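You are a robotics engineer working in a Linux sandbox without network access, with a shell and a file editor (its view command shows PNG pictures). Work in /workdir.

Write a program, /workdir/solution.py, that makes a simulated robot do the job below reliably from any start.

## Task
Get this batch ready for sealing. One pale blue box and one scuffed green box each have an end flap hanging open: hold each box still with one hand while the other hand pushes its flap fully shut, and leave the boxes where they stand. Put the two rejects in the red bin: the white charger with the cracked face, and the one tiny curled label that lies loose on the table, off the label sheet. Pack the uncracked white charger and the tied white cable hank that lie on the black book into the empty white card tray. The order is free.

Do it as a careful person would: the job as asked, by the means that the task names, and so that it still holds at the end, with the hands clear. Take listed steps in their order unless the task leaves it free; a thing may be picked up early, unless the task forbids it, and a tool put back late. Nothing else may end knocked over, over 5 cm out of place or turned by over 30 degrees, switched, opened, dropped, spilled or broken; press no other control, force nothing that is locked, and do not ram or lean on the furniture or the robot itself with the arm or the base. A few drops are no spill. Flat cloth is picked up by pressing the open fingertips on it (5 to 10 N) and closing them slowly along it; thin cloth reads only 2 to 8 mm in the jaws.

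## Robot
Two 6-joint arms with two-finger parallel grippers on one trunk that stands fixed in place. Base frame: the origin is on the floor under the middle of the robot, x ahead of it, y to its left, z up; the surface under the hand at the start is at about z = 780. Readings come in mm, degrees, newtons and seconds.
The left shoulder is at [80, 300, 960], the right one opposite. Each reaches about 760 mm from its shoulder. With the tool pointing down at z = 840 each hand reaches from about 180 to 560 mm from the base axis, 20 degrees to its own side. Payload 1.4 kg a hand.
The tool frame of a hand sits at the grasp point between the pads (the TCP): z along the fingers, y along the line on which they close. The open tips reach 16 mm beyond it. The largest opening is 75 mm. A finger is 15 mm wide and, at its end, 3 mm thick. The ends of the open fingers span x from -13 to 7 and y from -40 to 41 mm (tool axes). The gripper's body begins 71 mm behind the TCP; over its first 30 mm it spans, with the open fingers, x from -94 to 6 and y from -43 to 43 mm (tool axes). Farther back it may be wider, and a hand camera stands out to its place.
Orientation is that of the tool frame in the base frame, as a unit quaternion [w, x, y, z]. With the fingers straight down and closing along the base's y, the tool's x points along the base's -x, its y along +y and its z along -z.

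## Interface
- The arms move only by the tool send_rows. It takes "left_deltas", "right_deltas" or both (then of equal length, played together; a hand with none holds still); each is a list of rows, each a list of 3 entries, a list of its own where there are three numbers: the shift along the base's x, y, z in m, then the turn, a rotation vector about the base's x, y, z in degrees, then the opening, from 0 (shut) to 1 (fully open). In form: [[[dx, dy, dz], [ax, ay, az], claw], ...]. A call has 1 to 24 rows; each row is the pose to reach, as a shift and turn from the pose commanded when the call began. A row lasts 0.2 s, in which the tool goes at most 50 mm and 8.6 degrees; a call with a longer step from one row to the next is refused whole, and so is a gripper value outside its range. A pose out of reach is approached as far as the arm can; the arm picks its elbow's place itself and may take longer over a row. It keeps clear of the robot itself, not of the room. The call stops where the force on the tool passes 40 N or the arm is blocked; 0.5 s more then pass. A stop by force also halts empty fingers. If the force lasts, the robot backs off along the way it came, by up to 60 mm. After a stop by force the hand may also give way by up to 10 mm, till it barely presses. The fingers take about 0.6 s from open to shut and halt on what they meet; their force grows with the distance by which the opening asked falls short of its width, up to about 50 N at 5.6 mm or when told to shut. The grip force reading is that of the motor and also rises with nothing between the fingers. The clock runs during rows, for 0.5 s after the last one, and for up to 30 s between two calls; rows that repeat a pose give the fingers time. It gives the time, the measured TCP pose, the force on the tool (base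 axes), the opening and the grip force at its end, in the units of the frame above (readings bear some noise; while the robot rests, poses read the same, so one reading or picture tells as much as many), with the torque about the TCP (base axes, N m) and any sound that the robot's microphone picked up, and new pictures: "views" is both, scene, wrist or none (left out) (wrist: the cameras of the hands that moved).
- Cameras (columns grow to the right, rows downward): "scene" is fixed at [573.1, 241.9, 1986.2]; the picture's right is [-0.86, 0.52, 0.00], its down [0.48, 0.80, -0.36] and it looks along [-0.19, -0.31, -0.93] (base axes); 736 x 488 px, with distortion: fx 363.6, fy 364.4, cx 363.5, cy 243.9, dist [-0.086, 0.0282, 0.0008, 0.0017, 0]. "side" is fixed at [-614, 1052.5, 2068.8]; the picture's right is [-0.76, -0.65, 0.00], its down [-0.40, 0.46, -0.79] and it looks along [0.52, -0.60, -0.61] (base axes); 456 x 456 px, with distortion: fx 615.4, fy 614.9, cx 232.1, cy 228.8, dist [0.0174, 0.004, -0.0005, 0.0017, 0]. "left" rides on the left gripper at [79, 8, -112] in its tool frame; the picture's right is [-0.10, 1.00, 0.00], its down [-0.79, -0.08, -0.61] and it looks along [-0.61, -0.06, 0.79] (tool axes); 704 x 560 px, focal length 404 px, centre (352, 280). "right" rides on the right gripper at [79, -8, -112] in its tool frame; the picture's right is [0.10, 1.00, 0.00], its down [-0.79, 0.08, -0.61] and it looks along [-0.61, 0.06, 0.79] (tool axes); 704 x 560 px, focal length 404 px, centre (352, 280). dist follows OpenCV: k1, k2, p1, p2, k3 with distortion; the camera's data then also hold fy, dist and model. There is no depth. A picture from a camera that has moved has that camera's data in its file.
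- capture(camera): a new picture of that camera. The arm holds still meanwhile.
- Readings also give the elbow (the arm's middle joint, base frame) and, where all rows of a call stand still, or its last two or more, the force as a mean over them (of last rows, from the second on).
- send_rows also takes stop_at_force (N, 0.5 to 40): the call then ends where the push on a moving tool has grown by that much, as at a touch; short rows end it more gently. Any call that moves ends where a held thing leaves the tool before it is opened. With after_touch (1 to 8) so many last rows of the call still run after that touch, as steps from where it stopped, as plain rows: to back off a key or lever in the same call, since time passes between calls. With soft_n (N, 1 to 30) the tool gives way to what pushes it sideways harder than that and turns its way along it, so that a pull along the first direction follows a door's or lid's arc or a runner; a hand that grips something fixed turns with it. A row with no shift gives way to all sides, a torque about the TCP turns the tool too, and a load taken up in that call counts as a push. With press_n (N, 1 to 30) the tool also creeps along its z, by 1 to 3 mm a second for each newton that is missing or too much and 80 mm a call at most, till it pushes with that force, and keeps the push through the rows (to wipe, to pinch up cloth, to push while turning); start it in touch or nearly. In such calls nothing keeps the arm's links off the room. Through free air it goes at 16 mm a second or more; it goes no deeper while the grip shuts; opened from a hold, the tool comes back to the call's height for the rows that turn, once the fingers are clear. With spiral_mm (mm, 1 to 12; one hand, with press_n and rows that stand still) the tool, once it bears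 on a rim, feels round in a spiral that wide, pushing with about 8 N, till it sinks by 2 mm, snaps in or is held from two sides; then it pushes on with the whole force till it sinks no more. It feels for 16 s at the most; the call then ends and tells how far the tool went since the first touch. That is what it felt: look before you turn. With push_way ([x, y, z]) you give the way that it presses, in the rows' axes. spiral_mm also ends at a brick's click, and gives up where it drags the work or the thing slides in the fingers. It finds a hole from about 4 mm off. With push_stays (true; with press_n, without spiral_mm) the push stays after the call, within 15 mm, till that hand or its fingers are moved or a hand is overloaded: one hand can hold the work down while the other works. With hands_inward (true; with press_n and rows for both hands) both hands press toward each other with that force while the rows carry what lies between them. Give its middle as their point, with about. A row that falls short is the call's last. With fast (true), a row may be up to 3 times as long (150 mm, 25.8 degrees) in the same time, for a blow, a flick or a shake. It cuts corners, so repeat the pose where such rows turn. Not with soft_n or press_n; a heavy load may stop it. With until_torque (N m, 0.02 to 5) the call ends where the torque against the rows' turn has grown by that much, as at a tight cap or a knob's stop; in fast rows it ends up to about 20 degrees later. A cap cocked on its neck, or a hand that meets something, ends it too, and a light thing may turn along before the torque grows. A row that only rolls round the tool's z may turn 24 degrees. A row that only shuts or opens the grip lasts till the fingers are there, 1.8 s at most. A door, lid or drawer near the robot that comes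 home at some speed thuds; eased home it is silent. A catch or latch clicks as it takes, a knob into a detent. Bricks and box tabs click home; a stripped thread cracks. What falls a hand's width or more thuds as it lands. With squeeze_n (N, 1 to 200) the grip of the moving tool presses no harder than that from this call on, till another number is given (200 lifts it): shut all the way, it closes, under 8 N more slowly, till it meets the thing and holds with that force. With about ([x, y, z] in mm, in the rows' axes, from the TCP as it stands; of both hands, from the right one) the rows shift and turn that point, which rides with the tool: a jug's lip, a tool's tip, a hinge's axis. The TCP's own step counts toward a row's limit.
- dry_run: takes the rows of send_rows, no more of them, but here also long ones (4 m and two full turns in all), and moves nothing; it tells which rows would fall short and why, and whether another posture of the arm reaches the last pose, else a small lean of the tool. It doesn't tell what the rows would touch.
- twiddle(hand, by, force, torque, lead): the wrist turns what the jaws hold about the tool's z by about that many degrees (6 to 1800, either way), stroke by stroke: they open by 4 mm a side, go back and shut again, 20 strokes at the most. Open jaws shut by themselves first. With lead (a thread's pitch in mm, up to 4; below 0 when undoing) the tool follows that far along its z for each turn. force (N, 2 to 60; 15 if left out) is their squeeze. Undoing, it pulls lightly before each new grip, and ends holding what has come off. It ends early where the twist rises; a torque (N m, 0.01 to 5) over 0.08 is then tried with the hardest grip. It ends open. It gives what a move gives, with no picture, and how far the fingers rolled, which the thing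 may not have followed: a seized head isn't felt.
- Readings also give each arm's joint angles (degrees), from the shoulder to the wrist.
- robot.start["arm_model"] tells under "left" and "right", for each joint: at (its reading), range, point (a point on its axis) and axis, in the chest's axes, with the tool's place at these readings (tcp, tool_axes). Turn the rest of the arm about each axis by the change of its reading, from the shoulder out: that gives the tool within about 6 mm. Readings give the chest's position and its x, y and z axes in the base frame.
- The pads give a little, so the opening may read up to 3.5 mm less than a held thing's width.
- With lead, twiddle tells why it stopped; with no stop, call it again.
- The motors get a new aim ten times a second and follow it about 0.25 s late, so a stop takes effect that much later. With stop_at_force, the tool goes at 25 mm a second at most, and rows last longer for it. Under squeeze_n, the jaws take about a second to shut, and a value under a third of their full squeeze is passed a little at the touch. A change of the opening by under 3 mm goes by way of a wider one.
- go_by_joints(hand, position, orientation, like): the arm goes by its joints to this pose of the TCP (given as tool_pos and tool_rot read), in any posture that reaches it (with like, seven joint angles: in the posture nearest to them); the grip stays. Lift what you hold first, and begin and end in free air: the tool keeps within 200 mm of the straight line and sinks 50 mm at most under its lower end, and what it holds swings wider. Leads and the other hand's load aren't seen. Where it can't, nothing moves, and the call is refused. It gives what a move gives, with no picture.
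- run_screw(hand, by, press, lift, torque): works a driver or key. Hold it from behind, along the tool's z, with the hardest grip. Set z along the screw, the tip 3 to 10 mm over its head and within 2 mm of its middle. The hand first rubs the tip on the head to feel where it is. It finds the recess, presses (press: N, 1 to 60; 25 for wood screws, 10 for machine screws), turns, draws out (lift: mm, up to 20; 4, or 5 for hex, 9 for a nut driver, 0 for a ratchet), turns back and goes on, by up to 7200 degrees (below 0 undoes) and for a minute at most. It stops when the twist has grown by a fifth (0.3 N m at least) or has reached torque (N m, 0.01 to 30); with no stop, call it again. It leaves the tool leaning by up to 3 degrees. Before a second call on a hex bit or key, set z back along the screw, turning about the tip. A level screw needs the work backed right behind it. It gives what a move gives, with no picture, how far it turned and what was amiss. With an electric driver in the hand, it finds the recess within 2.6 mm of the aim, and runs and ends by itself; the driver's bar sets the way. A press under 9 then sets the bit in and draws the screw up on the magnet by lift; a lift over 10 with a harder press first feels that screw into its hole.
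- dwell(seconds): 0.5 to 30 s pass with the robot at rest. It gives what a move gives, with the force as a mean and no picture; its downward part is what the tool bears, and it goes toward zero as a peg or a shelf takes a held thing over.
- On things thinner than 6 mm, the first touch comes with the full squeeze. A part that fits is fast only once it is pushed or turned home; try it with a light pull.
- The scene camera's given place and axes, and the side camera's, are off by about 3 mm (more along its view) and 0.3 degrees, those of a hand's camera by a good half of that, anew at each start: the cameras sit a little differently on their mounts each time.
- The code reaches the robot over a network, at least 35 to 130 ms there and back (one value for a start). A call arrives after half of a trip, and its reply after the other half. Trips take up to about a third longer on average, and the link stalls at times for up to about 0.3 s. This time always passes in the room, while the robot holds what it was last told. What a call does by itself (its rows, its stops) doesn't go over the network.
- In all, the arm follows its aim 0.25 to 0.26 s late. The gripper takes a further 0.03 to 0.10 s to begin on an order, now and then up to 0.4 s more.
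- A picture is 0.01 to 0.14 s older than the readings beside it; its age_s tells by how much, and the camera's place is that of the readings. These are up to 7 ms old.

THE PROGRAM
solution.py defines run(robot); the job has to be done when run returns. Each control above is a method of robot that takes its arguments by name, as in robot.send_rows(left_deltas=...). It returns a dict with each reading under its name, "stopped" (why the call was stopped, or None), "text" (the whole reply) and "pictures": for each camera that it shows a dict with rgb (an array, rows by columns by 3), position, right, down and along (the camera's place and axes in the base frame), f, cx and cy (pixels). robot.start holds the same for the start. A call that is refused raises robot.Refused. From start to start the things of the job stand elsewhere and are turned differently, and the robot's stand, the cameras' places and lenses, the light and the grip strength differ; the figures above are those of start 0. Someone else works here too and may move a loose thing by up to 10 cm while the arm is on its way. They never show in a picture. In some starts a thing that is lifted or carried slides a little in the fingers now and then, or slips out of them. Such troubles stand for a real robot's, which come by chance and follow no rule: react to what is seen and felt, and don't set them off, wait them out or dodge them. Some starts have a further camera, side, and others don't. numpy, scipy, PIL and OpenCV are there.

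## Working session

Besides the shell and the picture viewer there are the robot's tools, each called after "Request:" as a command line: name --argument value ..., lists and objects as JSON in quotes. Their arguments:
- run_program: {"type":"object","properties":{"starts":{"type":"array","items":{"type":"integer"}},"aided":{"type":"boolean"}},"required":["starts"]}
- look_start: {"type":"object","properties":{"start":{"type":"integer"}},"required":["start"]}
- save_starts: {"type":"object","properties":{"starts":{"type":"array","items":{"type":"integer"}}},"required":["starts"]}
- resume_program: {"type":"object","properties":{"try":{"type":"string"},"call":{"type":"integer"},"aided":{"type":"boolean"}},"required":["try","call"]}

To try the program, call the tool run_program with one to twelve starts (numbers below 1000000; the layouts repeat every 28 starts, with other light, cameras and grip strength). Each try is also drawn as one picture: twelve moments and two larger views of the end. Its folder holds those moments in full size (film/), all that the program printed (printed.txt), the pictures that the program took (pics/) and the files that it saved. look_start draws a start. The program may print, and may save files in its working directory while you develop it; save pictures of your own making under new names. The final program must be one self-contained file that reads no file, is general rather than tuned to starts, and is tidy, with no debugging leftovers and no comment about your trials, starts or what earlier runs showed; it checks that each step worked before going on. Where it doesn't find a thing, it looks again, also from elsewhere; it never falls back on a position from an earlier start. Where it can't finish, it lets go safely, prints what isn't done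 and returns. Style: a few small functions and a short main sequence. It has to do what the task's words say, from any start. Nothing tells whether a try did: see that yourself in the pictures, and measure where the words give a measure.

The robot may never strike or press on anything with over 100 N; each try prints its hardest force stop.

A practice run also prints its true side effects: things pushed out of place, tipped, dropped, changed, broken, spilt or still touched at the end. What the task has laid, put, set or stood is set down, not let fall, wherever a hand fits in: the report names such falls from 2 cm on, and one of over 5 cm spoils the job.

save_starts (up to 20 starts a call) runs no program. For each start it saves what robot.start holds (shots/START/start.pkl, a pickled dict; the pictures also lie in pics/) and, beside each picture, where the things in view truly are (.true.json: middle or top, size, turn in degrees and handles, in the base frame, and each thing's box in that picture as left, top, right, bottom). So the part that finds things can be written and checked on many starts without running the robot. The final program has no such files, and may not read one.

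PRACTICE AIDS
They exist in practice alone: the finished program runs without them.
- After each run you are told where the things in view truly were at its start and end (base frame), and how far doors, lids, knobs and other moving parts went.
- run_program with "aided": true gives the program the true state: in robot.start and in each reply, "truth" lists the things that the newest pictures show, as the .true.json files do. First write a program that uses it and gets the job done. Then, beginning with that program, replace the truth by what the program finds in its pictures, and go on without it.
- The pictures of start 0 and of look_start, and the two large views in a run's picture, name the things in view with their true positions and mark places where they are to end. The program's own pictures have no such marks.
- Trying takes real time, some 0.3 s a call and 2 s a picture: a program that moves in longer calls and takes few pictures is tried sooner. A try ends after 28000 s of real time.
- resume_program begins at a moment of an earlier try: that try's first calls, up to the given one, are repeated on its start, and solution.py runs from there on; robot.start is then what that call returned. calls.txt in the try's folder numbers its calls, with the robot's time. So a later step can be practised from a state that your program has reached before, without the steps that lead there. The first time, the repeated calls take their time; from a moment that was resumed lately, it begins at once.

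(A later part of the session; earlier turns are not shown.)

Request:
run_program --starts '[2002,2028,2036,2043]'

```text
start 2002: the program ran to its end; ended at 302 s after 149 calls; force stops 0; side effects: tray was pushed out of place; picture: runs/084_start2002/film.png
truly, at the start (base frame, mm): unsealed speaker box middle [570.0, -110.0, 811.0], turned -90.0 degrees; flap of the unsealed speaker box middle [479.0, -110.0, 801.0], turned to 51.4 degrees (shut 0.0, open 70.0); scuffed charger box middle [420.0, 60.0, 799.0], turned 0.0 degrees; flap of the scuffed charger box middle [420.0, -28.0, 802.0], turned to 47.6 degrees (shut 0.0, open 70.0); cracked wall charger middle [526.0, -216.0, 793.0], turned -162.0 degrees; reject bin top [483.0, -430.0, 784.0], turned 161.0 degrees; curled stray label middle [480.0, -250.0, 780.0], turned -90.0 degrees; wall charger middle [514.0, 407.0, 806.0], turned -127.0 degrees; card tray inside top [600.0, 33.0, 782.0], turned -121.0 degrees; tied cable hank middle [587.0, 324.0, 801.0], turned 116.0 degrees; rear flap of the scuffed charger box middle [420.0, 134.0, 796.0], turned to 0.0 degrees (shut 0.0, open 70.0); tally book middle [550.0, 370.0, 786.0], turned 0.0 degrees; curled stray label end middle [474.0, -250.0, 784.0], turned to -64.0 degrees (shut 0.0, open 90.0); reject bin middle [483.0, -430.0, 842.0], turned 161.0 degrees; pocket speaker middle [576.0, -110.0, 805.0], turned -90.0 degrees; card tray middle [600.0, 33.0, 793.0], turned -121.0 degrees
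truly, at the end (base frame, mm): unsealed speaker box middle [570.0, -110.0, 811.0], turned -90.0 degrees; flap of the unsealed speaker box middle [479.0, -110.0, 801.0], turned to 51.4 degrees (shut 0.0, open 70.0); scuffed charger box middle [399.0, 67.0, 799.0], turned 1.0 degrees; flap of the scuffed charger box middle [401.0, -21.0, 803.0], turned to 51.7 degrees (shut 0.0, open 70.0); cracked wall charger middle [526.0, -216.0, 793.0], turned -162.0 degrees; reject bin top [483.0, -430.0, 784.0], turned 161.0 degrees; wall charger middle [524.0, 92.0, 797.0], turned -121.0 degrees; card tray inside top [538.0, 69.0, 782.0], turned -120.0 degrees; tied cable hank middle [573.0, 49.0, 792.0], turned 149.0 degrees; reject bin middle [483.0, -430.0, 842.0], turned 161.0 degrees
truly, parts that move: flap of the unsealed speaker box turns from 0 (shut) to 70 (open) degrees: 51.4 at the start, 51.4 to 51.4 on the way, 51.4 at the end; flap of the scuffed charger box turns from 0 (shut) to 70 (open) degrees: 47.6 at the start, 47.6 to 51.7 on the way, 51.7 at the end; rear flap of the scuffed charger box turns from 0 (shut) to 70 (open) degrees: 0 at the start, 0 to 0 on the way, 0 at the end; curled stray label end turns from 0 (shut) to 90 (open) degrees: -64 at the start, -64 to -64 on the way, -64 at the end; seal end of the sealed speaker box marked f turns from 0 (shut) to 90 (open) degrees: 90 at the start, 90 to 90 on the way, 90 at the end; flap of the sealed speaker box marked f turns from 0 (shut) to 70 (open) degrees: -0 at the start, -0 to -0 on the way, -0 at the end; flap of the sealed charger box marked c turns from 0 (shut) to 70 (open) degrees: 0 at the start, 0 to 0 on the way, 0 at the end; end of the label in the first column of the first  turns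 from 0 (shut) to 90 (open) degrees: -0 at the start, -0 to -0 on the way, -0 at the end

start 2028: the program ran to its end; ended at 322 s after 121 calls; force stops 0; side effects: none; picture: runs/084_start2028/film.png
truly, at the start (base frame, mm): unsealed speaker box middle [470.0, -110.0, 811.0], turned -90.0 degrees; flap of the unsealed speaker box middle [379.0, -110.0, 801.0], turned to 51.4 degrees (shut 0.0, open 70.0); scuffed charger box middle [320.0, 60.0, 799.0], turned 0.0 degrees; flap of the scuffed charger box middle [320.0, -28.0, 802.0], turned to 47.6 degrees (shut 0.0, open 70.0); cracked wall charger middle [476.0, -262.0, 793.0], turned -80.0 degrees; reject bin top [476.0, -466.0, 784.0], turned -1.0 degrees; curled stray label middle [380.0, -250.0, 780.0], turned -90.0 degrees; wall charger middle [487.0, 450.0, 806.0], turned -91.0 degrees; card tray inside top [499.0, 146.0, 782.0], turned 27.0 degrees; tied cable hank middle [405.0, 313.0, 801.0], turned 8.0 degrees; tally book middle [450.0, 370.0, 786.0], turned 0.0 degrees; curled stray label end middle [374.0, -250.0, 784.0], turned to -64.0 degrees (shut 0.0, open 90.0); rear flap of the scuffed charger box middle [320.0, 134.0, 796.0], turned to 0.0 degrees (shut 0.0, open 70.0); card tray middle [499.0, 146.0, 793.0], turned 27.0 degrees; reject bin middle [476.0, -466.0, 842.0], turned -1.0 degrees; pocket speaker middle [476.0, -110.0, 805.0], turned -90.0 degrees
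truly, at the end (base frame, mm): unsealed speaker box middle [470.0, -110.0, 811.0], turned -90.0 degrees; flap of the unsealed speaker box middle [379.0, -110.0, 801.0], turned to 51.4 degrees (shut 0.0, open 70.0); scuffed charger box middle [320.0, 60.0, 799.0], turned 0.0 degrees; flap of the scuffed charger box middle [320.0, -28.0, 802.0], turned to 47.6 degrees (shut 0.0, open 70.0); cracked wall charger middle [476.0, -262.0, 793.0], turned -80.0 degrees; reject bin top [476.0, -466.0, 784.0], turned -1.0 degrees; wall charger middle [462.0, 173.0, 811.0], turned -76.0 degrees; card tray inside top [499.0, 147.0, 782.0], turned 28.0 degrees; tied cable hank middle [524.0, 131.0, 796.0], turned 159.0 degrees; tally book middle [450.0, 370.0, 786.0], turned 0.0 degrees; reject bin middle [476.0, -466.0, 842.0], turned -1.0 degrees
truly, parts that move: flap of the unsealed speaker box turns from 0 (shut) to 70 (open) degrees: 51.4 at the start, 51.4 to 51.4 on the way, 51.4 at the end; flap of the scuffed charger box turns from 0 (shut) to 70 (open) degrees: 47.6 at the start, 47.6 to 47.6 on the way, 47.6 at the end; curled stray label end turns from 0 (shut) to 90 (open) degrees: -64 at the start, -64 to -64 on the way, -64 at the end; rear flap of the scuffed charger box turns from 0 (shut) to 70 (open) degrees: 0 at the start, 0 to 0 on the way, 0 at the end; seal end of the sealed speaker box marked f turns from 0 (shut) to 90 (open) degrees: 90 at the start, 90 to 90 on the way, 90 at the end; flap of the sealed speaker box marked f turns from 0 (shut) to 70 (open) degrees: -0 at the start, -0 to -0 on the way, -0 at the end; flap of the sealed charger box marked c turns from 0 (shut) to 70 (open) degrees: 0 at the start, 0 to 0 on the way, 0 at the end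; end of the label in the first column of the first  turns from 0 (shut) to 90 (open) degrees: -0 at the start, -0 to -0 on the way, -0 at the end

start 2036: the program ran to its end; ended at 220 s after 87 calls; force stops 0; side effects: none; picture: runs/084_start2036/film.png
truly, at the start (base frame, mm): unsealed speaker box middle [470.0, -110.0, 811.0], turned -90.0 degrees; flap of the unsealed speaker box middle [379.0, -110.0, 801.0], turned to 51.4 degrees (shut 0.0, open 70.0); scuffed charger box middle [320.0, 60.0, 799.0], turned 0.0 degrees; flap of the scuffed charger box middle [320.0, -28.0, 802.0], turned to 47.6 degrees (shut 0.0, open 70.0); cracked wall charger middle [521.0, -279.0, 793.0], turned 127.0 degrees; reject bin top [374.0, -507.0, 784.0], turned -21.0 degrees; curled stray label middle [380.0, -250.0, 780.0], turned -90.0 degrees; wall charger middle [406.0, 444.0, 806.0], turned -2.0 degrees; card tray inside top [456.0, 36.0, 782.0], turned -94.0 degrees; tied cable hank middle [433.0, 308.0, 801.0], turned -81.0 degrees; curled stray label end middle [374.0, -250.0, 784.0], turned to -64.0 degrees (shut 0.0, open 90.0); tally book middle [450.0, 370.0, 786.0], turned 0.0 degrees; rear flap of the scuffed charger box middle [320.0, 134.0, 796.0], turned to 0.0 degrees (shut 0.0, open 70.0); reject bin middle [374.0, -507.0, 842.0], turned -21.0 degrees; flap of the sealed speaker box marked f middle [608.0, -331.0, 874.0], turned to -0.0 degrees (shut 0.0, open 70.0); pocket speaker middle [476.0, -110.0, 805.0], turned -90.0 degrees
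truly, at the end (base frame, mm): unsealed speaker box middle [470.0, -110.0, 811.0], turned -90.0 degrees; flap of the unsealed speaker box middle [379.0, -110.0, 801.0], turned to 51.4 degrees (shut 0.0, open 70.0); scuffed charger box middle [320.0, 60.0, 799.0], turned 0.0 degrees; flap of the scuffed charger box middle [320.0, -28.0, 802.0], turned to 47.6 degrees (shut 0.0, open 70.0); cracked wall charger middle [521.0, -279.0, 793.0], turned 127.0 degrees; reject bin top [374.0, -507.0, 784.0], turned -21.0 degrees; curled stray label middle [380.0, -250.0, 780.0], turned -90.0 degrees; wall charger middle [432.0, 43.0, 797.0], turned 10.0 degrees; card tray inside top [455.0, 37.0, 782.0], turned -94.0 degrees; tied cable hank middle [409.0, 83.0, 821.0], turned -93.0 degrees; reject bin middle [374.0, -507.0, 842.0], turned -21.0 degrees; tally book middle [450.0, 370.0, 786.0], turned 0.0 degrees
truly, parts that move: flap of the unsealed speaker box turns from 0 (shut) to 70 (open) degrees: 51.4 at the start, 51.4 to 51.4 on the way, 51.4 at the end; flap of the scuffed charger box turns from 0 (shut) to 70 (open) degrees: 47.6 at the start, 47.6 to 47.6 on the way, 47.6 at the end; curled stray label end turns from 0 (shut) to 90 (open) degrees: -64 at the start, -64 to -64 on the way, -64 at the end; rear flap of the scuffed charger box turns from 0 (shut) to 70 (open) degrees: 0 at the start, 0 to 0 on the way, 0 at the end; flap of the sealed speaker box marked f turns from 0 (shut) to 70 (open) degrees: -0 at the start, -0 to -0 on the way, -0 at the end; flap of the sealed speaker box marked d turns from 0 (shut) to 70 (open) degrees: 0 at the start, 0 to 0 on the way, 0 at the end; seal end of the loosely sealed speaker box turns from 0 (shut) to 90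 (open) degrees: 22 at the start, 22 to 22 on the way, 22 at the end; flap of the sealed charger box marked c turns from 0 (shut) to 70 (open) degrees: 0 at the start, 0 to 0 on the way, 0 at the end
Not done: pack the hank, since the left hand has no way there.

start 2043: the program ran to its end; ended at 624 s after 215 calls; force stops 0; side effects: none; picture: runs/084_start2043/film.png
truly, at the start (base frame, mm): unsealed speaker box middle [570.0, -110.0, 811.0], turned -90.0 degrees; flap of the unsealed speaker box middle [479.0, -110.0, 801.0], turned to 51.4 degrees (shut 0.0, open 70.0); scuffed charger box middle [420.0, 60.0, 799.0], turned 0.0 degrees; flap of the scuffed charger box middle [420.0, -28.0, 802.0], turned to 47.6 degrees (shut 0.0, open 70.0); cracked wall charger middle [569.0, -225.0, 793.0], turned 140.0 degrees; reject bin top [489.0, -418.0, 784.0], turned 88.0 degrees; curled stray label middle [480.0, -250.0, 780.0], turned -90.0 degrees; wall charger middle [565.0, 430.0, 806.0], turned 79.0 degrees; card tray inside top [574.0, 115.0, 782.0], turned -14.0 degrees; tied cable hank middle [517.0, 324.0, 801.0], turned 176.0 degrees; rear flap of the scuffed charger box middle [420.0, 134.0, 796.0], turned to 0.0 degrees (shut 0.0, open 70.0); tally book middle [550.0, 370.0, 786.0], turned 0.0 degrees; curled stray label end middle [474.0, -250.0, 784.0], turned to -64.0 degrees (shut 0.0, open 90.0); reject bin middle [489.0, -418.0, 842.0], turned 88.0 degrees; card tray middle [420.0, 60.0, 796.0], turned 0.0 degrees; card tray middle [574.0, 115.0, 793.0], turned -14.0 degrees
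truly, at the end (base frame, mm): unsealed speaker box middle [570.0, -110.0, 811.0], turned -90.0 degrees; flap of the unsealed speaker box middle [479.0, -110.0, 801.0], turned to 51.4 degrees (shut 0.0, open 70.0); scuffed charger box middle [420.0, 60.0, 799.0], turned 0.0 degrees; flap of the scuffed charger box middle [420.0, -28.0, 802.0], turned to 47.6 degrees (shut 0.0, open 70.0); cracked wall charger middle [569.0, -225.0, 793.0], turned 140.0 degrees; reject bin top [489.0, -418.0, 784.0], turned 88.0 degrees; curled stray label middle [480.0, -250.0, 780.0], turned -90.0 degrees; wall charger middle [581.0, 115.0, 797.0], turned 82.0 degrees; card tray inside top [574.0, 115.0, 782.0], turned -14.0 degrees; tied cable hank middle [579.0, 111.0, 817.0], turned -114.0 degrees; reject bin middle [489.0, -418.0, 842.0], turned 88.0 degrees
truly, parts that move: flap of the unsealed speaker box turns from 0 (shut) to 70 (open) degrees: 51.4 at the start, 51.4 to 51.4 on the way, 51.4 at the end; flap of the scuffed charger box turns from 0 (shut) to 70 (open) degrees: 47.6 at the start, 47.6 to 47.6 on the way, 47.6 at the end; rear flap of the scuffed charger box turns from 0 (shut) to 70 (open) degrees: 0 at the start, 0 to 0 on the way, 0 at the end; curled stray label end turns from 0 (shut) to 90 (open) degrees: -64 at the start, -64 to -64 on the way, -64 at the end; flap of the sealed speaker box marked f turns from 0 (shut) to 70 (open) degrees: -0 at the start, -0 to -0 on the way, -0 at the end; flap of the sealed charger box marked c turns from 0 (shut) to 70 (open) degrees: 0 at the start, 0 to 0 on the way, 0 at the end; flap of the loosely sealed speaker box turns from 0 (shut) to 70 (open) degrees: -0 at the start, -0 to -0 on the way, -0 at the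 end; end of the label in the first column of the first  turns from 0 (shut) to 90 (open) degrees: -0 at the start, -0 to -0 on the way, -0 at the end
Not done: pack the hank, since the hank was not found.
```

```bash
cd /workdir/runs; for s in 2002 2028 2036 2043; do echo "=== $s"; sed -n '/DROP/,$p' 084_start$s/log.txt | grep -v "^   \|  look\|in_place True\|best .* tray" | cut -c1-130 | head -62; done
```

```text
=== 2002
DROP charger [567.7  76.3 860. ]
> search left charger charger on edge @52
  best 54 charger [553.9  24.4 -31.2] 0.39 d  0.7s
  best 54 charger on edge [ 552.5   19.4 -121.1] 0.44 d  0.5s
  =lies_there True
> pick_up left hank tray @55
  plan_grasp left hank [587.1 316.  812.5] head 26 tilt 35 lean 0 w 38 cost 4 slack 50 0.7s
  best 57 hank [ 586.8  323.8 -243.5] 0.48 d [-4.2  5.9  0.7] 4.4s
  best 60 hank [ 586.7  323.2 -243.5] 0.36 d [-0.1 -0.6  0. ] 1.5s
  =lower -2.7003139262195646
  best 70 hank [ 556.7  294.4 -247.4] 0.08 d  1.6s
  plan_set_down left tray [601.7  55.7 799.8] head -31 tilt 35 lean 0 w 25 cost 8 slack 18 4.4s
DROP hank [581.3  83.1 860. ]
> search left hank @75
  best 78 hank [ 509.9  125.1 -142.2] 0.43 d  4.6s
> pick_up left hank tray @78
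  plan_grasp left hank [508.9 126.9 800.9] head -52 tilt 10 lean -4 w 30 cost 31 slack 9 1.7s
  best 81 hank [ 510.6  123.8 -140.7] 0.51 d [ 0.8 -1.3  1.4] 4.6s
  best 85 hank [ 509.2  125.7 -141.1] 0.39 d [-1.5  1.9 -0.4] 1.4s
  =lower 1.0491477111861514
  best 96 hank [ 499.4  111.1 -286.6] 0.16 d  1.8s
> set_down left tray @96
  plan_set_down left tray [605.2  30.4 805.9] head 59 tilt 10 lean -30 w 25 cost 16 slack 25 7.1s
  =lower 14.530187779562084
> search left tray @111
!! set_down left tray the hand met something over the tray
> set_down left tray @120
  plan_set_down left tray [573.9  45.4 805.8] head 58 tilt 10 lean -20 w 25 cost 13 slack 18 7.7s
  =lower 1.7056228017378317
  =lies_there True
END calls 149 clock 301.6 cpu 94
=== 2028
DROP charger [459.7 182.4 860. ]
> search left charger charger on edge @47
  best 49 charger [452.5 163.  -65.2] 0.40 d  0.6s
  best 49 charger on edge [ 505.   187.9 -154.4] 0.45 d  0.5s
  =lies_there True
> pick_up left hank tray @50
  plan_grasp left hank [398.4 308.6 812.5] head -83 tilt 5 lean 0 w 38 cost 5 slack 26 0.8s
  best 52 hank [ 402.8  308.  -172. ] 0.57 d [4.3 1.  1.5] 4.2s
  best 54 hank [ 385.6  317.6 -192.3] 0.11 d [-17.2   9.6 -20.4] 1.4s
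!! pick_up left hank tray the hank is no longer where it was
> pick_up left hank tray @56
  plan_grasp left hank [402.6 309.5 812.5] head -82 tilt 5 lean 0 w 38 cost 2 slack 26 0.8s
  best 58 hank [ 481.1  349.5 -183.5] 0.51 d [ 78.3  41.5 -11.5] 4.5s
  plan_grasp left hank [481.2 351.  812.5] head -93 tilt 5 lean 0 w 38 cost 4 slack 16 0.7s
  best 61 hank [ 481.3  348.6 -183.5] 0.58 d [ 0.2 -1.  -0. ] 4.8s
  best 64 hank [ 482.3  350.4 -184.4] 0.41 d [ 1.   1.8 -1. ] 1.5s
  =lower 0.11076202181334338
  best 75 hank [ 478.6  333.2 -214.9] 0.15 d  1.5s
  plan_set_down left tray [476.  133.2 800.6] head -62 tilt 5 lean 0 w 25 cost 5 slack 16 4.6s
DROP hank [472.5 185.5 860. ]
> search left hank @81
  best 83 hank [ 471.5   94.9 -151.9] 0.24 d  4.8s
  best 85 hank [ 551.3  187.6 -152.3] 0.25 d  5.1s
  best 88 hank [362.6 416.1 -12.5] 0.18 d  5.0s
  best 91 hank [ 367.9 -115.3 -180.1] 0.37 d  4.4s
  best 95 hank [ 401.8 -126.5    0.8] 0.27 d  4.7s
  best 98 hank [445.5 424.3 -84.5] 0.19 d  5.4s
  best 100 hank [367.  371.6  -1. ] 0.19 d  4.5s
  best 102 hank [508.8  77.9 -60.3] 0.23 d  4.4s
  best 104 hank [ 502.7  129.4 -139.7] 0.24 d  4.6s
  best 106 hank [ 509.  -288.7  -77.7] 0.25 d  4.5s
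  best 109 hank [466.  458.  -76.2] 0.16 d  4.6s
  best 112 hank [ 449.7  438.  -145.5] 0.18 d  4.7s
  best 115 hank [523.4 124.1 -21.2] 0.33 d  4.7s
  best 118 hank [527.  127.  -21.3] 0.62 d  4.6s
  =lies_there True
END calls 121 clock 322.4 cpu 138
=== 2036
DROP charger [446.2  76.4 860. ]
> search left charger charger on edge @53
  best 55 charger [420.6   5.1  -3.5] 0.49 d  0.7s
  best 55 charger on edge [482.4  15.5  -3.1] 0.49 d  0.5s
  =lies_there False
  =lies_there False
> search left charger charger on edge @59
  best 61 charger [490.9  62.7 -93.8] 0.50 d  0.6s
  best 61 charger on edge [470.9   2.1 -95.6] 0.56 d  0.5s
  =lies_there True
> pick_up left hank tray @62
  plan_grasp left hank [426.6 307.5 812.5] head 7 tilt 5 lean 0 w 38 cost 4 slack 25 0.7s
  best 64 hank [ 430.2  306.8 -260.5] 0.60 d [ 2.1 -0.9  2.1] 4.4s
  best 67 hank [ 429.4  306.5 -261.5] 0.53 d [-0.8 -0.3 -1. ] 1.2s
  =lower 0.13543938649536358
  best 76 hank [ 457.1  303.5 -291.3] 0.15 d  2.0s
  plan_set_down left tray [450.7  57.8 800.9] head -4 tilt 5 lean 0 w 25 cost 6 slack 11 5.5s
DROP hank [403.   77.1 860. ]
> search left hank @82
  best 84 hank [418.2  71.4 -86.6] 0.35 d  4.5s
> pick_up left hank tray @84
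!! plan_grasp left hank the left hand has no way there
!! pick_up left hank tray the left hand has no way there
> pick_up left hank tray @84
!! plan_grasp left hank the left hand has no way there
!! pick_up left hank tray the left hand has no way there
> pick_up left hank tray @84
!! plan_grasp left hank the left hand has no way there
!! pick_up left hank tray the left hand has no way there
> pick_up left hank tray @84
!! plan_grasp left hank the left hand has no way there
!! pick_up left hank tray the left hand has no way there
> pick_up left hank tray @84
!! plan_grasp left hank the left hand has no way there
!! pick_up left hank tray the left hand has no way there
> pick_up left hank tray @84
!! plan_grasp left hank the left hand has no way there
!! pick_up left hank tray the left hand has no way there
> pick_up left hank tray @84
!! plan_grasp left hank the left hand has no way there
!! pick_up left hank tray the left hand has no way there
> pick_up left hank tray @84
!! plan_grasp left hank the left hand has no way there
!! pick_up left hank tray the left hand has no way there
> pick_up left hank tray @84
!! plan_grasp left hank the left hand has no way there
!! pick_up left hank tray the left hand has no way there
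> pick_up left hank tray @84
!! plan_grasp left hank the left hand has no way there
!! pick_up left hank tray the left hand has no way there
> pick_up left hank tray @84
!! plan_grasp left hank the left hand has no way there
!! pick_up left hank tray the left hand has no way there
END calls 87 clock 220.4 cpu 335
=== 2043
DROP charger [578.1 111.4 860. ]
> search left charger charger on edge @52
  best 55 charger [577.5 113.7 -97.5] 0.51 d  0.7s
  best 55 charger on edge [587.4  81.6 -12.2] 0.51 d  0.5s
  =lies_there True
> pick_up left hank tray @56
  plan_grasp left hank [521.9 322.5 813. ] head -94 tilt 25 lean 0 w 38 cost 7 slack 11 0.8s
  best 60 hank [ 519.9  321.7 -183.4] 0.59 d [-1.8  2.7  0.1] 4.3s
  best 63 hank [ 500.   322.3 -175.7] 0.06 d [-19.9   0.6   7.6] 1.4s
!! pick_up left hank tray the hank is no longer where it was
> pick_up left hank tray @65
  plan_grasp left hank [520.1 325.2 813. ] head -93 tilt 25 lean 0 w 38 cost 5 slack 11 0.8s
  best 67 hank [ 585.8  322.7 -162.6] 0.58 d [65.9  0.9 20.8] 4.0s
  plan_grasp left hank [584.6 326.4 812.9] head -73 tilt 30 lean 0 w 38 cost 8 slack 9 0.7s
  best 70 hank [ 585.7  321.4 -162.6] 0.62 d [-0.1 -1.3  0. ] 4.8s
  best 72 hank [ 586.4  322.3 -161.7] 0.48 d [0.7 0.9 0.8] 1.5s
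  =lower 0.41834557423396745
  best 80 hank [ 580.1  298.  -229.5] 0.13 d  1.8s
  plan_set_down left tray [564.7  73.8 804.8] head -19 tilt 35 lean 10 w 25 cost 34 slack 60 14.1s
DROP hank [578.7 112.1 860. ]
> search left hank @85
  best 87 hank [ 549.8   60.3 -107.1] 0.26 d  4.9s
  best 89 hank [ 469.2  427.5 -178.3] 0.20 d  4.7s
  best 92 hank [ 469.9  319.7 -176.2] 0.23 d  5.0s
  best 96 hank [ 472.7 -112.3    0.4] 0.45 d  5.0s
  best 100 hank [ 507.2 -135.8    0.8] 0.24 d  5.5s
  best 104 hank [ 269.8  550.2 -133.6] 0.16 d  4.4s
  best 107 hank [ 502.8  277.8 -119. ] 0.17 d  4.4s
  best 109 hank [292.2 190.2 -13.7] 0.18 d  4.7s
  best 111 hank [ 503.6 -115.1  -11.5] 0.22 d  4.5s
  best 113 hank [ 506.4 -121.6    2.6] 0.29 d  4.5s
  best 116 hank [551.  426.3 -85.3] 0.21 d  4.6s
  best 119 hank [543.4 406.8 -91.2] 0.18 d  4.6s
  best 122 hank [ 614.8   80.4 -124. ] 0.27 d  4.6s
  best 124 hank [616.3  96.9 -95.2] 0.31 d  4.6s
  best 127 hank [ 608.9   97.2 -113.3] 0.32 d  4.5s
  best 130 hank [ 608.1 -231.9 -144.6] 0.23 d  4.4s
!! search left hank the hank was not found
> search left hank @130
  best 133 hank [ 550.    60.  -106.8] 0.26 d  4.5s
  best 135 hank [459.5 432.1 -23.3] 0.18 d  4.4s
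  best 137 hank [543.4 404.7 -88.8] 0.21 d  5.1s
  best 139 hank [ 472.8 -112.  -179.4] 0.45 d  5.2s
  best 143 hank [ 598.3 -241.8  -19.8] 0.25 d  5.1s
  best 147 hank [ 271.1  555.2 -135.8] 0.16 d  5.2s
  best 150 hank [ 504.9  279.8 -111.1] 0.16 d  5.1s
  best 152 hank [289.2 191.4  -3.5] 0.17 d  5.0s
  best 154 hank [ 503.9 -114.7  -10.7] 0.23 d  4.0s
  best 156 hank [ 506.9 -124.8 -177.3] 0.28 d  4.4s
  best 159 hank [ 512.4  430.2 -101.8] 0.22 d  4.6s
  best 162 hank [550.5 405.4 -99.7] 0.22 d  4.6s
  best 165 hank [ 611.    80.6 -131.1] 0.25 d  4.6s
  best 167 hank [616.8  96.4 -94.3] 0.30 d  5.1s
  best 169 hank [ 594.2 -239.2   -1. ] 0.24 d  5.1s
!! search left hank the hank was not found
> search left hank @169
  best 172 hank [ 549.8   60.5 -107.1] 0.25 d  4.8s
  best 176 hank [ 469.7  436.  -177.5] 0.21 d  4.7s
  best 179 hank [543.3 404.8 -88.9] 0.21 d  4.9s
  best 181 hank [ 472.8 -112.3 -179.4] 0.45 d  5.0s
  best 185 hank [ 598.5 -242.1  -18.8] 0.25 d  4.7s
  best 189 hank [ 270.1  551.2 -133.8] 0.16 d  4.7s
```

```bash
cd /workdir/runs; python3 - <<'EOF'
import cv2,numpy as np,glob
L=[('2002',54),('2002',78),('2002',96),('2028',49),('2028',83),('2028',118),('2036',55),('2036',61),('2036',84),('2043',55),('2043',87),('2043',127)]
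ims=[]
for s,n in L:
    im=cv2.imread('084_start%s/v%03d.jpg'%(s,n)); im=cv2.resize(im[:380,70:640],(480,320),interpolation=cv2.INTER_AREA); cv2.putText(im,'%s:%d'%(s,n),(3,15),0,.5,(0,255,255),1); ims.append(im)
cv2.imwrite('/workdir/m.png',np.vstack([np.hstack(ims[i:i+3]) for i in range(0,12,3)]))
EOF
sed -n '/plan_set_down left tray \[605/,/lower 1.70/p' 084_start2002/log.txt | cut -c1-170; grep -n "def locate(" -A32 ../src/b_vis.py
```

```text
  plan_set_down left tray [605.2  30.4 805.9] head 59 tilt 10 lean -30 w 25 cost 16 slack 25 7.1s
    97 217.1 l 21 [550.   41.9 901. ] err [1.5 2.4 5.3] 1.7 F [ 3.9 -2.1  1.2] w 18.3  
    98 217.9 l 1 [550.   41.9 900.9] err [ 0.   1.  -2.9] 0.8 F [ 2.8 -0.3  0.5] w 18.3  
  best 99 tray [ 604.    27.8 -121.2] 0.45 d [-1.5 -1.3  0. ] 0.0s
  best 99 tray [ 604.    27.8 -121.2] 0.45 d [-1.5 -1.3 -0. ] 1.0s
  =in_place True
  look 99 left True 0.84/56 jump [0.8 0.6 1.2] 0.3
   100 221.2 l 2 [577.1  36.  866.3] err [-4.  -3.   8.5] 0.4 F [-7.1  2.2 -1. ] w 18.3  
   101 222.0 l 1 [577.1  36.  866.3] err [1.5 0.4 0.3] 0.5 F [-11.9   4.8  -0.4] w 18.3  
  best 102 tray [ 607.2   31.2 -121. ] 0.45 d [1.7 2.6 0.5] 0.0s
  best 102 tray [ 607.2   31.2 -121. ] 0.45 d [1.7 2.6 0.5] 0.9s
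  =in_place True
  look 102 left True 0.88/41 jump [-0.3 -0.3  0. ] 0.1
   103 225.3 l 1 [606.   31.7 854.3] err [ 2.2 -0.9  1.5] 0.7 F [-11.9   4.5   0.6] w 18.3 G 
   104 226.2 l 1 [606.   31.7 854.3] err [ 0.9 -0.7  0.9] 0.3 F [ 6.9 -2.9  1.9] w 18.3 G 
   105 228.5 l 1 [606.   31.7 820.9] err [ 6.4 -2.1 13.1] 1.8 F [-6.3  2.3  2.8] w 18.1 G 
   106 229.5 l 1 [612.4  29.7 826. ] err [ 3.5 -1.7  7.8] 1.2 F [-0.9  0.7  4.1] w 18.1 G 
   107 230.5 l 1 [615.8  27.9 825.9] err [ 4.5 -2.5  7.1] 1.5 F [ 0.3 -0.3  5.3] w 18.1 G 
   108 231.5 l 1 [620.4  25.4 824.9] err [ 2.2 -1.5  1.8] 0.8 F [-1.4  1.2  3.7] w 18.1 G 
   109 233.5 l 1 [606.   31.7 805.9] err [16.  -8.4 19.2] 4.7 F [-5.5  1.5  6. ] w 18.1 G 
   110 234.5 l 1 [622.   23.4 817.2] err [ 1.1 -0.2  6.7] 0.3 F [-0.1  0.5  7. ] w 18.1 G 
   111 235.5 l 1 [623.   23.2 815.8] err [ 2.5 -1.4  4.6] 0.7 F [-8.5  3.7  8.3] w 18.1 G 
  =lower 14.530187779562084
> search left tray @111
   112 237.4 l 1 [606.   31.7 854.3] err [ -7.    3.2 -33.5] 2.7 F [ 4.7 -2.2  3. ] w 18.1  
   113 238.4 l 1 [606.   31.7 854.3] err [-24.3  11.5 -32.7] 7.2 F [ 9.1 -3.9 -0.3] w 18.1  
   114 239.6 l 1 [606.   31.7 854.3] err [-10.7   6.2 -14.9] 3.6 F [-7.7  3.5 -2. ] w 18.1  
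   115 240.4 l 1 [606.   31.7 854.3] err [1.6 0.4 3. ] 0.8 F [ 2.5 -1.1 -0.5] w 18.1  
   116 243.1 l 1 [550.8  43.5 900.9] err [ 5.8 -1.4  5.8] 0.9 F [-0.5  1.2 -0.7] w 18.1  
   117 243.8 l 1 [550.8  43.5 900.9] err [-2.4  0.9 -1. ] 0.6 F [-4.1  1.3 -2.2] w 18.1  
   118 247.7 l 16 [541.3  62.5 905.6] err [ 0.9  0.  11.6] 0.8 F [-5.9  3.9 -1.9] w 18.1  
   119 248.6 l 1 [541.3  62.5 905.6] err [ 1.2 -0.9  2.3] 0.9 F [ 6.8 -3.1  1.9] w 18.1  
  look 120 left True 0.75/77 jump [ 0.7  0.4 -0.2] 0.2
  best 120 tray [ 559.6   53.1 -122. ] 0.61 d [-46.8  22.9  -0.5] 1.2s
!! set_down left tray the hand met something over the tray
> set_down left tray @120
  plan_set_down left tray [573.9  45.4 805.8] head 58 tilt 10 lean -20 w 25 cost 13 slack 18 7.7s
   121 261.6 l 16 [533.2  48.7 900.8] err [ -2.8  -1.  -10.2] 1.4 F [ 4.4 -2.3  0.1] w 18.1  
   122 262.4 l 1 [533.2  48.7 900.8] err [-1.6 -0.5 -6.1] 0.9 F [ 8.9 -4.6 -0.9] w 18.1  
   123 263.2 l 1 [533.2  48.7 900.8] err [ 0.2  0.7 -0.5] 0.3 F [ 3.5 -1.  -1.8] w 18.1  
  best 124 tray [ 560.3   55.2 -121.8] 0.68 d [0.7 2.1 0.2] 0.0s
  best 124 tray [ 560.6   55.2 -121.9] 0.68 d [0.9 2.1 0. ] 0.8s
  =in_place True
  look 124 left True 0.78/88 jump [-0.6 -0.5 -0.2] 0.4
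   125 266.1 l 2 [555.3  47.8 866.1] err [-0.8  1.  12.9] 1.2 F [-7.4  2.7 -0.7] w 18.1  
   126 266.9 l 1 [555.3  47.8 866.1] err [ 1.1 -0.3 -0.8] 0.3 F [-6.1  1.8  0.4] w 18.1  
  best 127 tray [ 560.8   54.3 -121.7] 0.70 d [-1.1  0.6  1. ] 0.0s
  best 127 tray [ 560.8   54.3 -121.7] 0.70 d [-1.1  0.6  1. ] 0.9s
  =in_place True
  look 127 left True 0.96/53 jump [-0.2  0.   0.2] 0.1
   128 269.9 l 1 [575.   46.5 854.1] err [ 2.  -0.9  2. ] 0.3 F [-10.9   4.9  -1.8] w 18.1 G 
   129 270.6 l 1 [575.   46.5 854.1] err [ 2.2 -1.   1.2] 0.5 F [ 0.7 -1.2  0.8] w 18.1 G 
   130 271.4 l 1 [575.   46.5 854.1] err [-1.2  0.5 -2.7] 0.3 F [-6.8  1.6 -0.2] w 18.1 G 
   131 273.4 l 1 [575.   46.5 820.8] err [ 2.7 -1.   7.9] 1.0 F [-6.8  1.4  2. ] w 18.1 G 
   132 274.4 l 1 [577.7  45.5 820.8] err [ 1.9 -1.1  2.7] 0.6 F [-0.1  0.1  1.5] w 18.1 G 
   133 275.2 l 1 [579.6  44.4 820.8] err [ 0.3 -0.6  1.3] 0.1 F [-0.2 -1.   1.3] w 18.1 G 
   134 276.6 l 1 [575.   46.5 805.8] err [ 7.4 -4.6 10.4] 2.4 F [ 1.2 -1.3  2.6] w 18.1 G 
   135 277.6 l 1 [582.4  41.8 808.2] err [ 2.5 -0.7  3.4] 0.7 F [ 1.  -0.7  4.3] w 18.1 G 
   136 278.6 l 1 [584.9  41.1 805.8] err [ 1.7 -1.2  2.6] 0.3 F [-2.9  0.3  3. ] w 18.1 G 
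   137 279.4 l 1 [586.5  39.9 805.8] err [ 0.5 -0.2  1.7] 0.2 F [-2.   1.   4.4] w 18.1 G 
  =lower 1.7056228017378317
151:def locate(picture, name, area, base, flap_angle, allowed):
152-    """The best place for a thing in an area, and its likeness there."""
153-    blocks, radius = shape(name, flap_angle), norm(size(name)[:2])
154-    finest = picture.pixel_size(np.r_[area.mean(0)[:2], TABLE])
155-    gap = max(np.sqrt(size(name)[:2].min()) * .9, finest)
156-
157-    def scorer(gap):
158-        fit = (partial(label_likeness, picture, blocks, gap) if 'label' in name
159-               else partial(likeness, picture, probes(blocks, gap)))
160-        return lambda places: np.where(inside(area, places), fit(places, base(places)), -1)
161-
162-    middles = spots(picture, name, area, base, gap)
163-    middles = middles[allowed(middles)][:3000 if name == 'hank' else 400 if 'label' in name else 600]
164-    yaws = ticks(area, gap, gap, np.degrees(1.5 * gap / radius))[2]
165-    yaws = yaws[(yaws < yaws[0] + 180) | (name in ONE_WAY)]
166-    places = np.c_[np.repeat(middles, len(yaws), 0), np.tile(yaws, len(middles))]
167-    if not len(places):
168-        return area.mean(0), 0
169-    scores = np.concatenate(list(map(scorer(gap), np.array_split(places, len(places) // 2000 + 1))))
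170-    seeds = places[np.argsort(-scores)[:300]]
171-    for count, part in ((100, .6), (30, .35), (8, .2), (1, .1)):
172-        steps = np.array([1, 1, np.degrees(1 / radius)]) * gap * part * .7
173-        seeds, scores = climb(scorer(max(gap * part, finest)), seeds, steps)
174-        distinct = np.sort(np.unique((seeds / (gap, gap, 30)).round(), axis=0, return_index=True)[1])
175-        seeds, scores = seeds[distinct[:count]], scores[distinct[:count]]
176-    return seeds[0], scores[0]
177-
178-
179-def locate_bin(picture, area):
180-    """The place in an area at which the bin's walls cover just what is red, and how well they do."""
181-    xs, ys = ticks(area + [[-300], [300]], 4, 4)
182-    points = grid(xs, ys, [TABLE + 60])
183-    red = np.nan_to_num(np.clip((picture.at(points)[:, 2] - .3) * 8, -1, 1))
```

View /workdir/m.png

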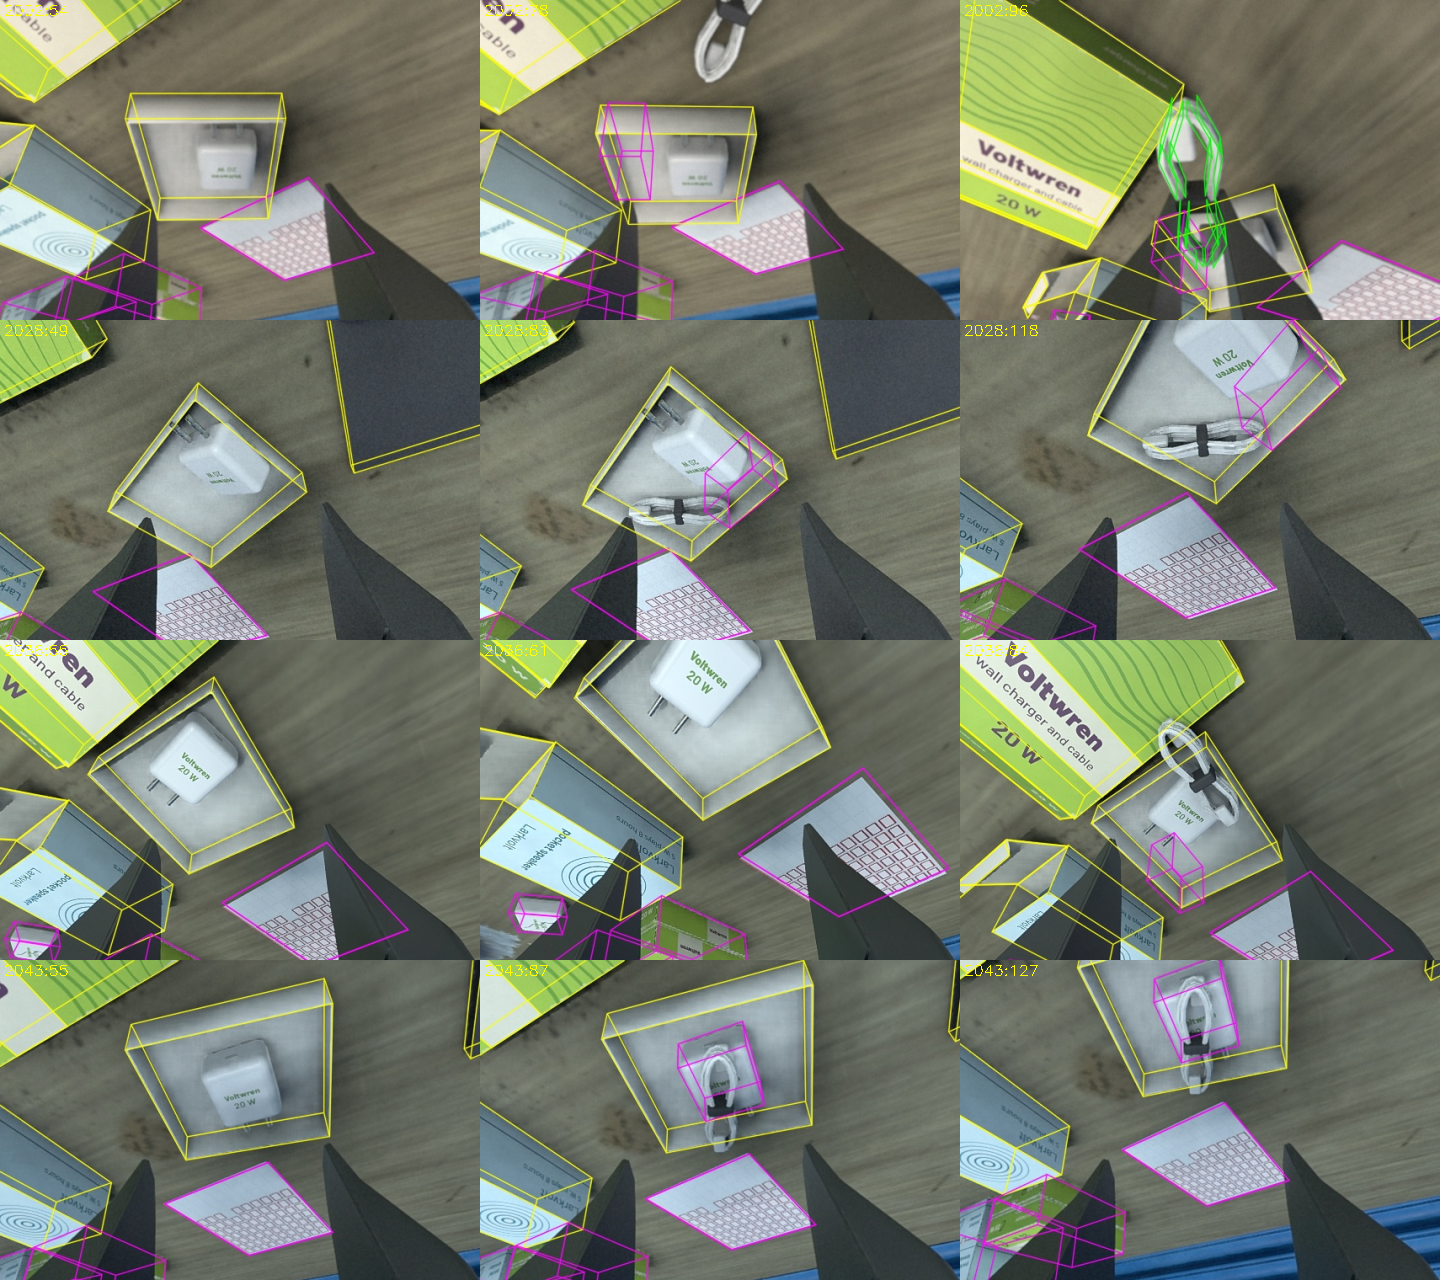

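```bash
cd /workdir/dev; sed -n 1,136p ../src/b_vis.py; cat util.py | head -50
```

```text
# ---------------------------------------------------------------- pictures

class Picture:
    """A picture as (brightness, blueness, redness) with its camera's pose and lens."""

    def __init__(self, data):
        self.position = np.array(data['position'], float)
        self.axes = np.array([data[k] for k in ('right', 'down', 'along')], float).T
        self.focal = np.array([data['f'], data.get('fy', data['f'])])
        self.centre = np.array([data['cx'], data['cy']])
        self.dist = data.get('dist', np.zeros(5))
        red, green, blue = np.log(data['rgb'].astype(np.float32) + 10).transpose(2, 0, 1)
        tones = np.dstack([(red + green + blue) / 3, blue - (red + green) / 2, red - green])
        self.tones = cv2.GaussianBlur(tones, (0, 0), .6)

    def project(self, points):
        seen = (points - self.position) @ self.axes
        depth = np.maximum(seen[..., 2], 1e-3)
        x, y = np.clip(seen[..., 0] / depth, -2, 2), np.clip(seen[..., 1] / depth, -2, 2)
        k1, k2, p1, p2, k3 = self.dist
        r = x * x + y * y
        gain = 1 + r * (k1 + r * (k2 + r * k3)) + 2 * (p1 * y + p2 * x)
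        return self.centre + self.focal * np.stack([x * gain + p2 * r, y * gain + p1 * r], -1)

    def sample(self, pixels):
        """Tones at these pixels; nan where the picture shows nothing."""
        flat = pixels.reshape(-1, 2).astype(np.float32) - .5
        sheet = np.resize(flat, (len(flat) // 2048 + 1, 2048, 2))
        tones = cv2.remap(self.tones, sheet, None, cv2.INTER_LINEAR, borderValue=(np.nan,) * 3)
        return tones.reshape(-1, 3)[:len(flat)].reshape(pixels.shape[:-1] + (3,))

    def at(self, points):
        return self.sample(self.project(points))

    def blank(self, points, margin):
        """Blanks out the part of the picture that these points cover."""
        hull = cv2.convexHull(self.project(points).astype(np.int32))
        mask = cv2.fillConvexPoly(np.zeros(self.tones.shape[:2], np.uint8), hull, 1)
        self.tones[cv2.polylines(mask, [hull], True, 1, 2 * margin) > 0] = np.nan

    def pixel_size(self, point):
        return norm(point - self.position) / self.focal[0]


def table_tone(pictures):
    """The tone that bare table has in these pictures of one camera."""
    points = grid(np.arange(300, 900, 8), span(450, 8), [TABLE])
    tones = np.concatenate([picture.at(points) for picture in pictures])
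    tones = tones[np.isfinite(tones[:, 0])]
    return np.median(tones[tones[:, 1] < np.percentile(tones[:, 1], 60)], 0)


def match(tones, colour):
    return np.exp(-(((tones - colour[..., 1, :]) / colour[..., 2, :]) ** 2).sum(-1))


def probes(blocks, gap):
    """Points just inside and outside the blocks' free edges, normals as long as the rounding, colour."""
    found = []
    for b in blocks:
        middle, piece, one, two = edges(b, np.sqrt(blocks[0].half[:2].max()) * 2)
        keep = abs(piece @ b.axes[2]) < .99 * norm(piece)
        for other in blocks:
            if not np.allclose(other.axes, b.axes):
                keep &= distance(middle @ b.axes.T + b.centre, other) > other.half[0] / 20
        inner = middle - (one + two) * np.minimum(gap, b.half)
        outer = middle + (one + two) * gap
        turned = np.stack([inner, outer, one * b.rounding, two * b.rounding], 1) @ b.axes.T
        turned[:, :2] += b.centre
        found.append(np.concatenate([turned, np.tile(b.colour, (len(middle), 1, 1))], 1)[keep])
    return np.concatenate(found)


def likeness(picture, pairs, places, base):
    """How well, up to 1, the outline of a thing shows at each of these places."""
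    (inner, outer, one, two), colour = pairs[:, :4].transpose(1, 0, 2), pairs[:, 4:]
    axes = rot('z', places[:, 2])
    origin = np.c_[places[:, :2], np.broadcast_to(base, len(places))][:, None]
    sight = (picture.position - origin) @ axes - (inner + outer) / 2
    a, b = ((sight * normal).sum(-1, keepdims=True) for normal in (one, two))
    outline, rounded = (a * b < 0)[..., 0], (abs(b) * one + abs(a) * two) / np.hypot(a, b) - one - two
    within, without = (picture.at((p + rounded) @ inverse(axes) + origin) for p in (inner, outer))
    shows = np.tanh(2.5 * ((within - without) * colour[:, 0]).sum(-1)) * (.4 + .6 * match(within, colour))
    return (np.nan_to_num(shows, nan=.15) * outline).sum(1) / outline.sum(1)


def label_likeness(picture, halves, gap, places, base):
    """How well, up to 1, the picture fits the pale, red-framed label at each place, a shadow's slope aside."""
    points, axes = grid(span(11, gap), span(14, gap), [2]), rot('z', places[:, 2])
    origin = np.c_[places[:, :2], np.broadcast_to(base, len(places))][:, None]
    eye, look = (picture.position - origin) @ axes, 0
    bent_over = halves[0].axes[:, 2] @ halves[1].axes[:, 2] < 0
    for half, sense in zip(halves, (1, -1)):
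        start, ray = (eye - half.centre) @ half.axes, (points - eye) @ half.axes
        hit = start - ray * start[..., 2:] / ray[..., 2:]
        inset = np.minimum(half.half[0] - abs(hit[..., 0]), half.half[1] - sense * hit[..., 1])
        cover = np.clip(np.minimum(inset, half.half[1] + sense * hit[..., 1]) / gap + .5, 0, 1)
        face = np.sign(start[..., 2])
        frame = (face > 0) * np.exp(-(inset - 1.5) ** 2 / gap) / np.sqrt(max(gap, 1))
        lit = .3 - .8 * face if bent_over else face * half.axes[2, 2] - .6 * (1 - abs(half.axes[2, 2]))
        look = look + cover * (np.stack([lit * (1 - frame) - .3 * frame, 1.8 * frame]) - look)
    tones, slopes = picture.at(points @ inverse(axes) + origin), np.linalg.qr(points)[0]
    seen = np.nan_to_num([tones @ (1, 1, -1), 3 * tones[..., 2]])
    look, seen = (np.hstack(values - values @ slopes @ slopes.T) for values in (look, seen))
    fit = (look * seen).sum(1) / norm(look) / np.hypot(norm(seen), .04 * np.sqrt(len(points)))
    return fit * np.isfinite(tones).all((1, 2))


def climb(score, seeds, steps, rounds=3):
    """Moves each seed to its best neighbour a few times; gives seeds and scores, best first."""
    moves = grid(*[(0, -1, 1)] * len(steps)) * steps
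    for _ in range(rounds):
        tried = seeds[:, None] + moves
        scores = score(tried.reshape(-1, len(steps))).reshape(len(seeds), -1)
        seeds = tried[np.arange(len(seeds)), scores.argmax(1)]
    order = np.argsort(-scores.max(1))
    return seeds[order], scores.max(1)[order]


def around(place, reach, swing=180):
    """An area: the lowest and the highest x, y and yaw."""
    return np.r_[place, 0][:3] + np.outer((-1, 1), (reach, reach, swing))


def inside(area, places):
    return ((area[0] <= places) & (places <= area[1])).all(-1)


def ticks(area, *steps):
    """Evenly spaced values along each of an area's axes."""
    return [(low + high) / 2 + span((high - low) / 2, step) for low, high, step in zip(*area, steps)]


def spots(picture, name, area, base, step):
    """The likeliest middles of a thing in an area: where its colour stands out."""
    xs, ys = ticks(area, step, step)
import numpy as np, cv2, pickle, json, os, glob
from scipy.spatial.transform import Rotation as Rot
def load_start(s):
    d=pickle.load(open(f'/workdir/shots/{s}/start.pkl','rb'))
    T=[]
    for c in d['pictures']:
        T+=json.load(open(f'/workdir/shots/{s}/pics/000_{c}.true.json'))['things']
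    o=truth(T)
    for k in range(s%28,90,28):
        for f in glob.glob(f'/workdir/shots/{k}/pics/*.true.json'): o={**truth(json.load(open(f))['things']),**o}
    o.setdefault('label',np.r_[o['blue'][:2]+[-90,-140],-90])
    return d,o
KEY={'unsealed speaker box':'blue','scuffed charger box':'green','cracked wall charger':'reject','wall charger':'charger','tied cable hank':'hank','tally book':'book','card tray inside':'tray','reject bin':'bin','curled stray label':'label'}
def truth(T):
    o={}
    for t in T:
        if t['name'] in KEY:
            c=t.get('centre',t.get('top')); o[KEY[t['name']]]=np.array([c[0],c[1],t['yaw']])
    return o
STARTS=[s for s in range(400) if os.path.exists(f'/workdir/shots/{s}/start.pkl')]
def proj(p,P):
    d=np.asarray(P,float)-p['position']; z=d@p['along']
    x=(d@p['right'])/z; y=(d@p['down'])/z
    if 'dist' in p:
        k1,k2,p1,p2,k3=p['dist']; r=x*x+y*y; g=1+r*(k1+r*(k2+r*k3))
        x,y=x*g+2*p1*x*y+p2*(r+2*x*x),y*g+p1*(r+2*y*y)+2*p2*x*y
    return np.stack([p['cx']+p['f']*x,p['cy']+p.get('fy',p['f'])*y],-1),z
def ortho(p,z,x0,x1,y0,y1,res):
    X,Y=np.meshgrid(np.arange(x1,x0,-res),np.arange(y1,y0,-res),indexing='ij')
    uv,_=proj(p,np.stack([X,Y,np.full_like(X,z,float)],-1))
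    return cv2.remap(p['rgb'],uv[...,0].astype(np.float32)-.5,uv[...,1].astype(np.float32)-.5,cv2.INTER_CUBIC)
def q2R(q): return Rot.from_quat([q[1],q[2],q[3],q[0]]).as_matrix()
def load_run(d):
    return pickle.load(open(f'/workdir/runs/{d}/log.pkl','rb'))
```

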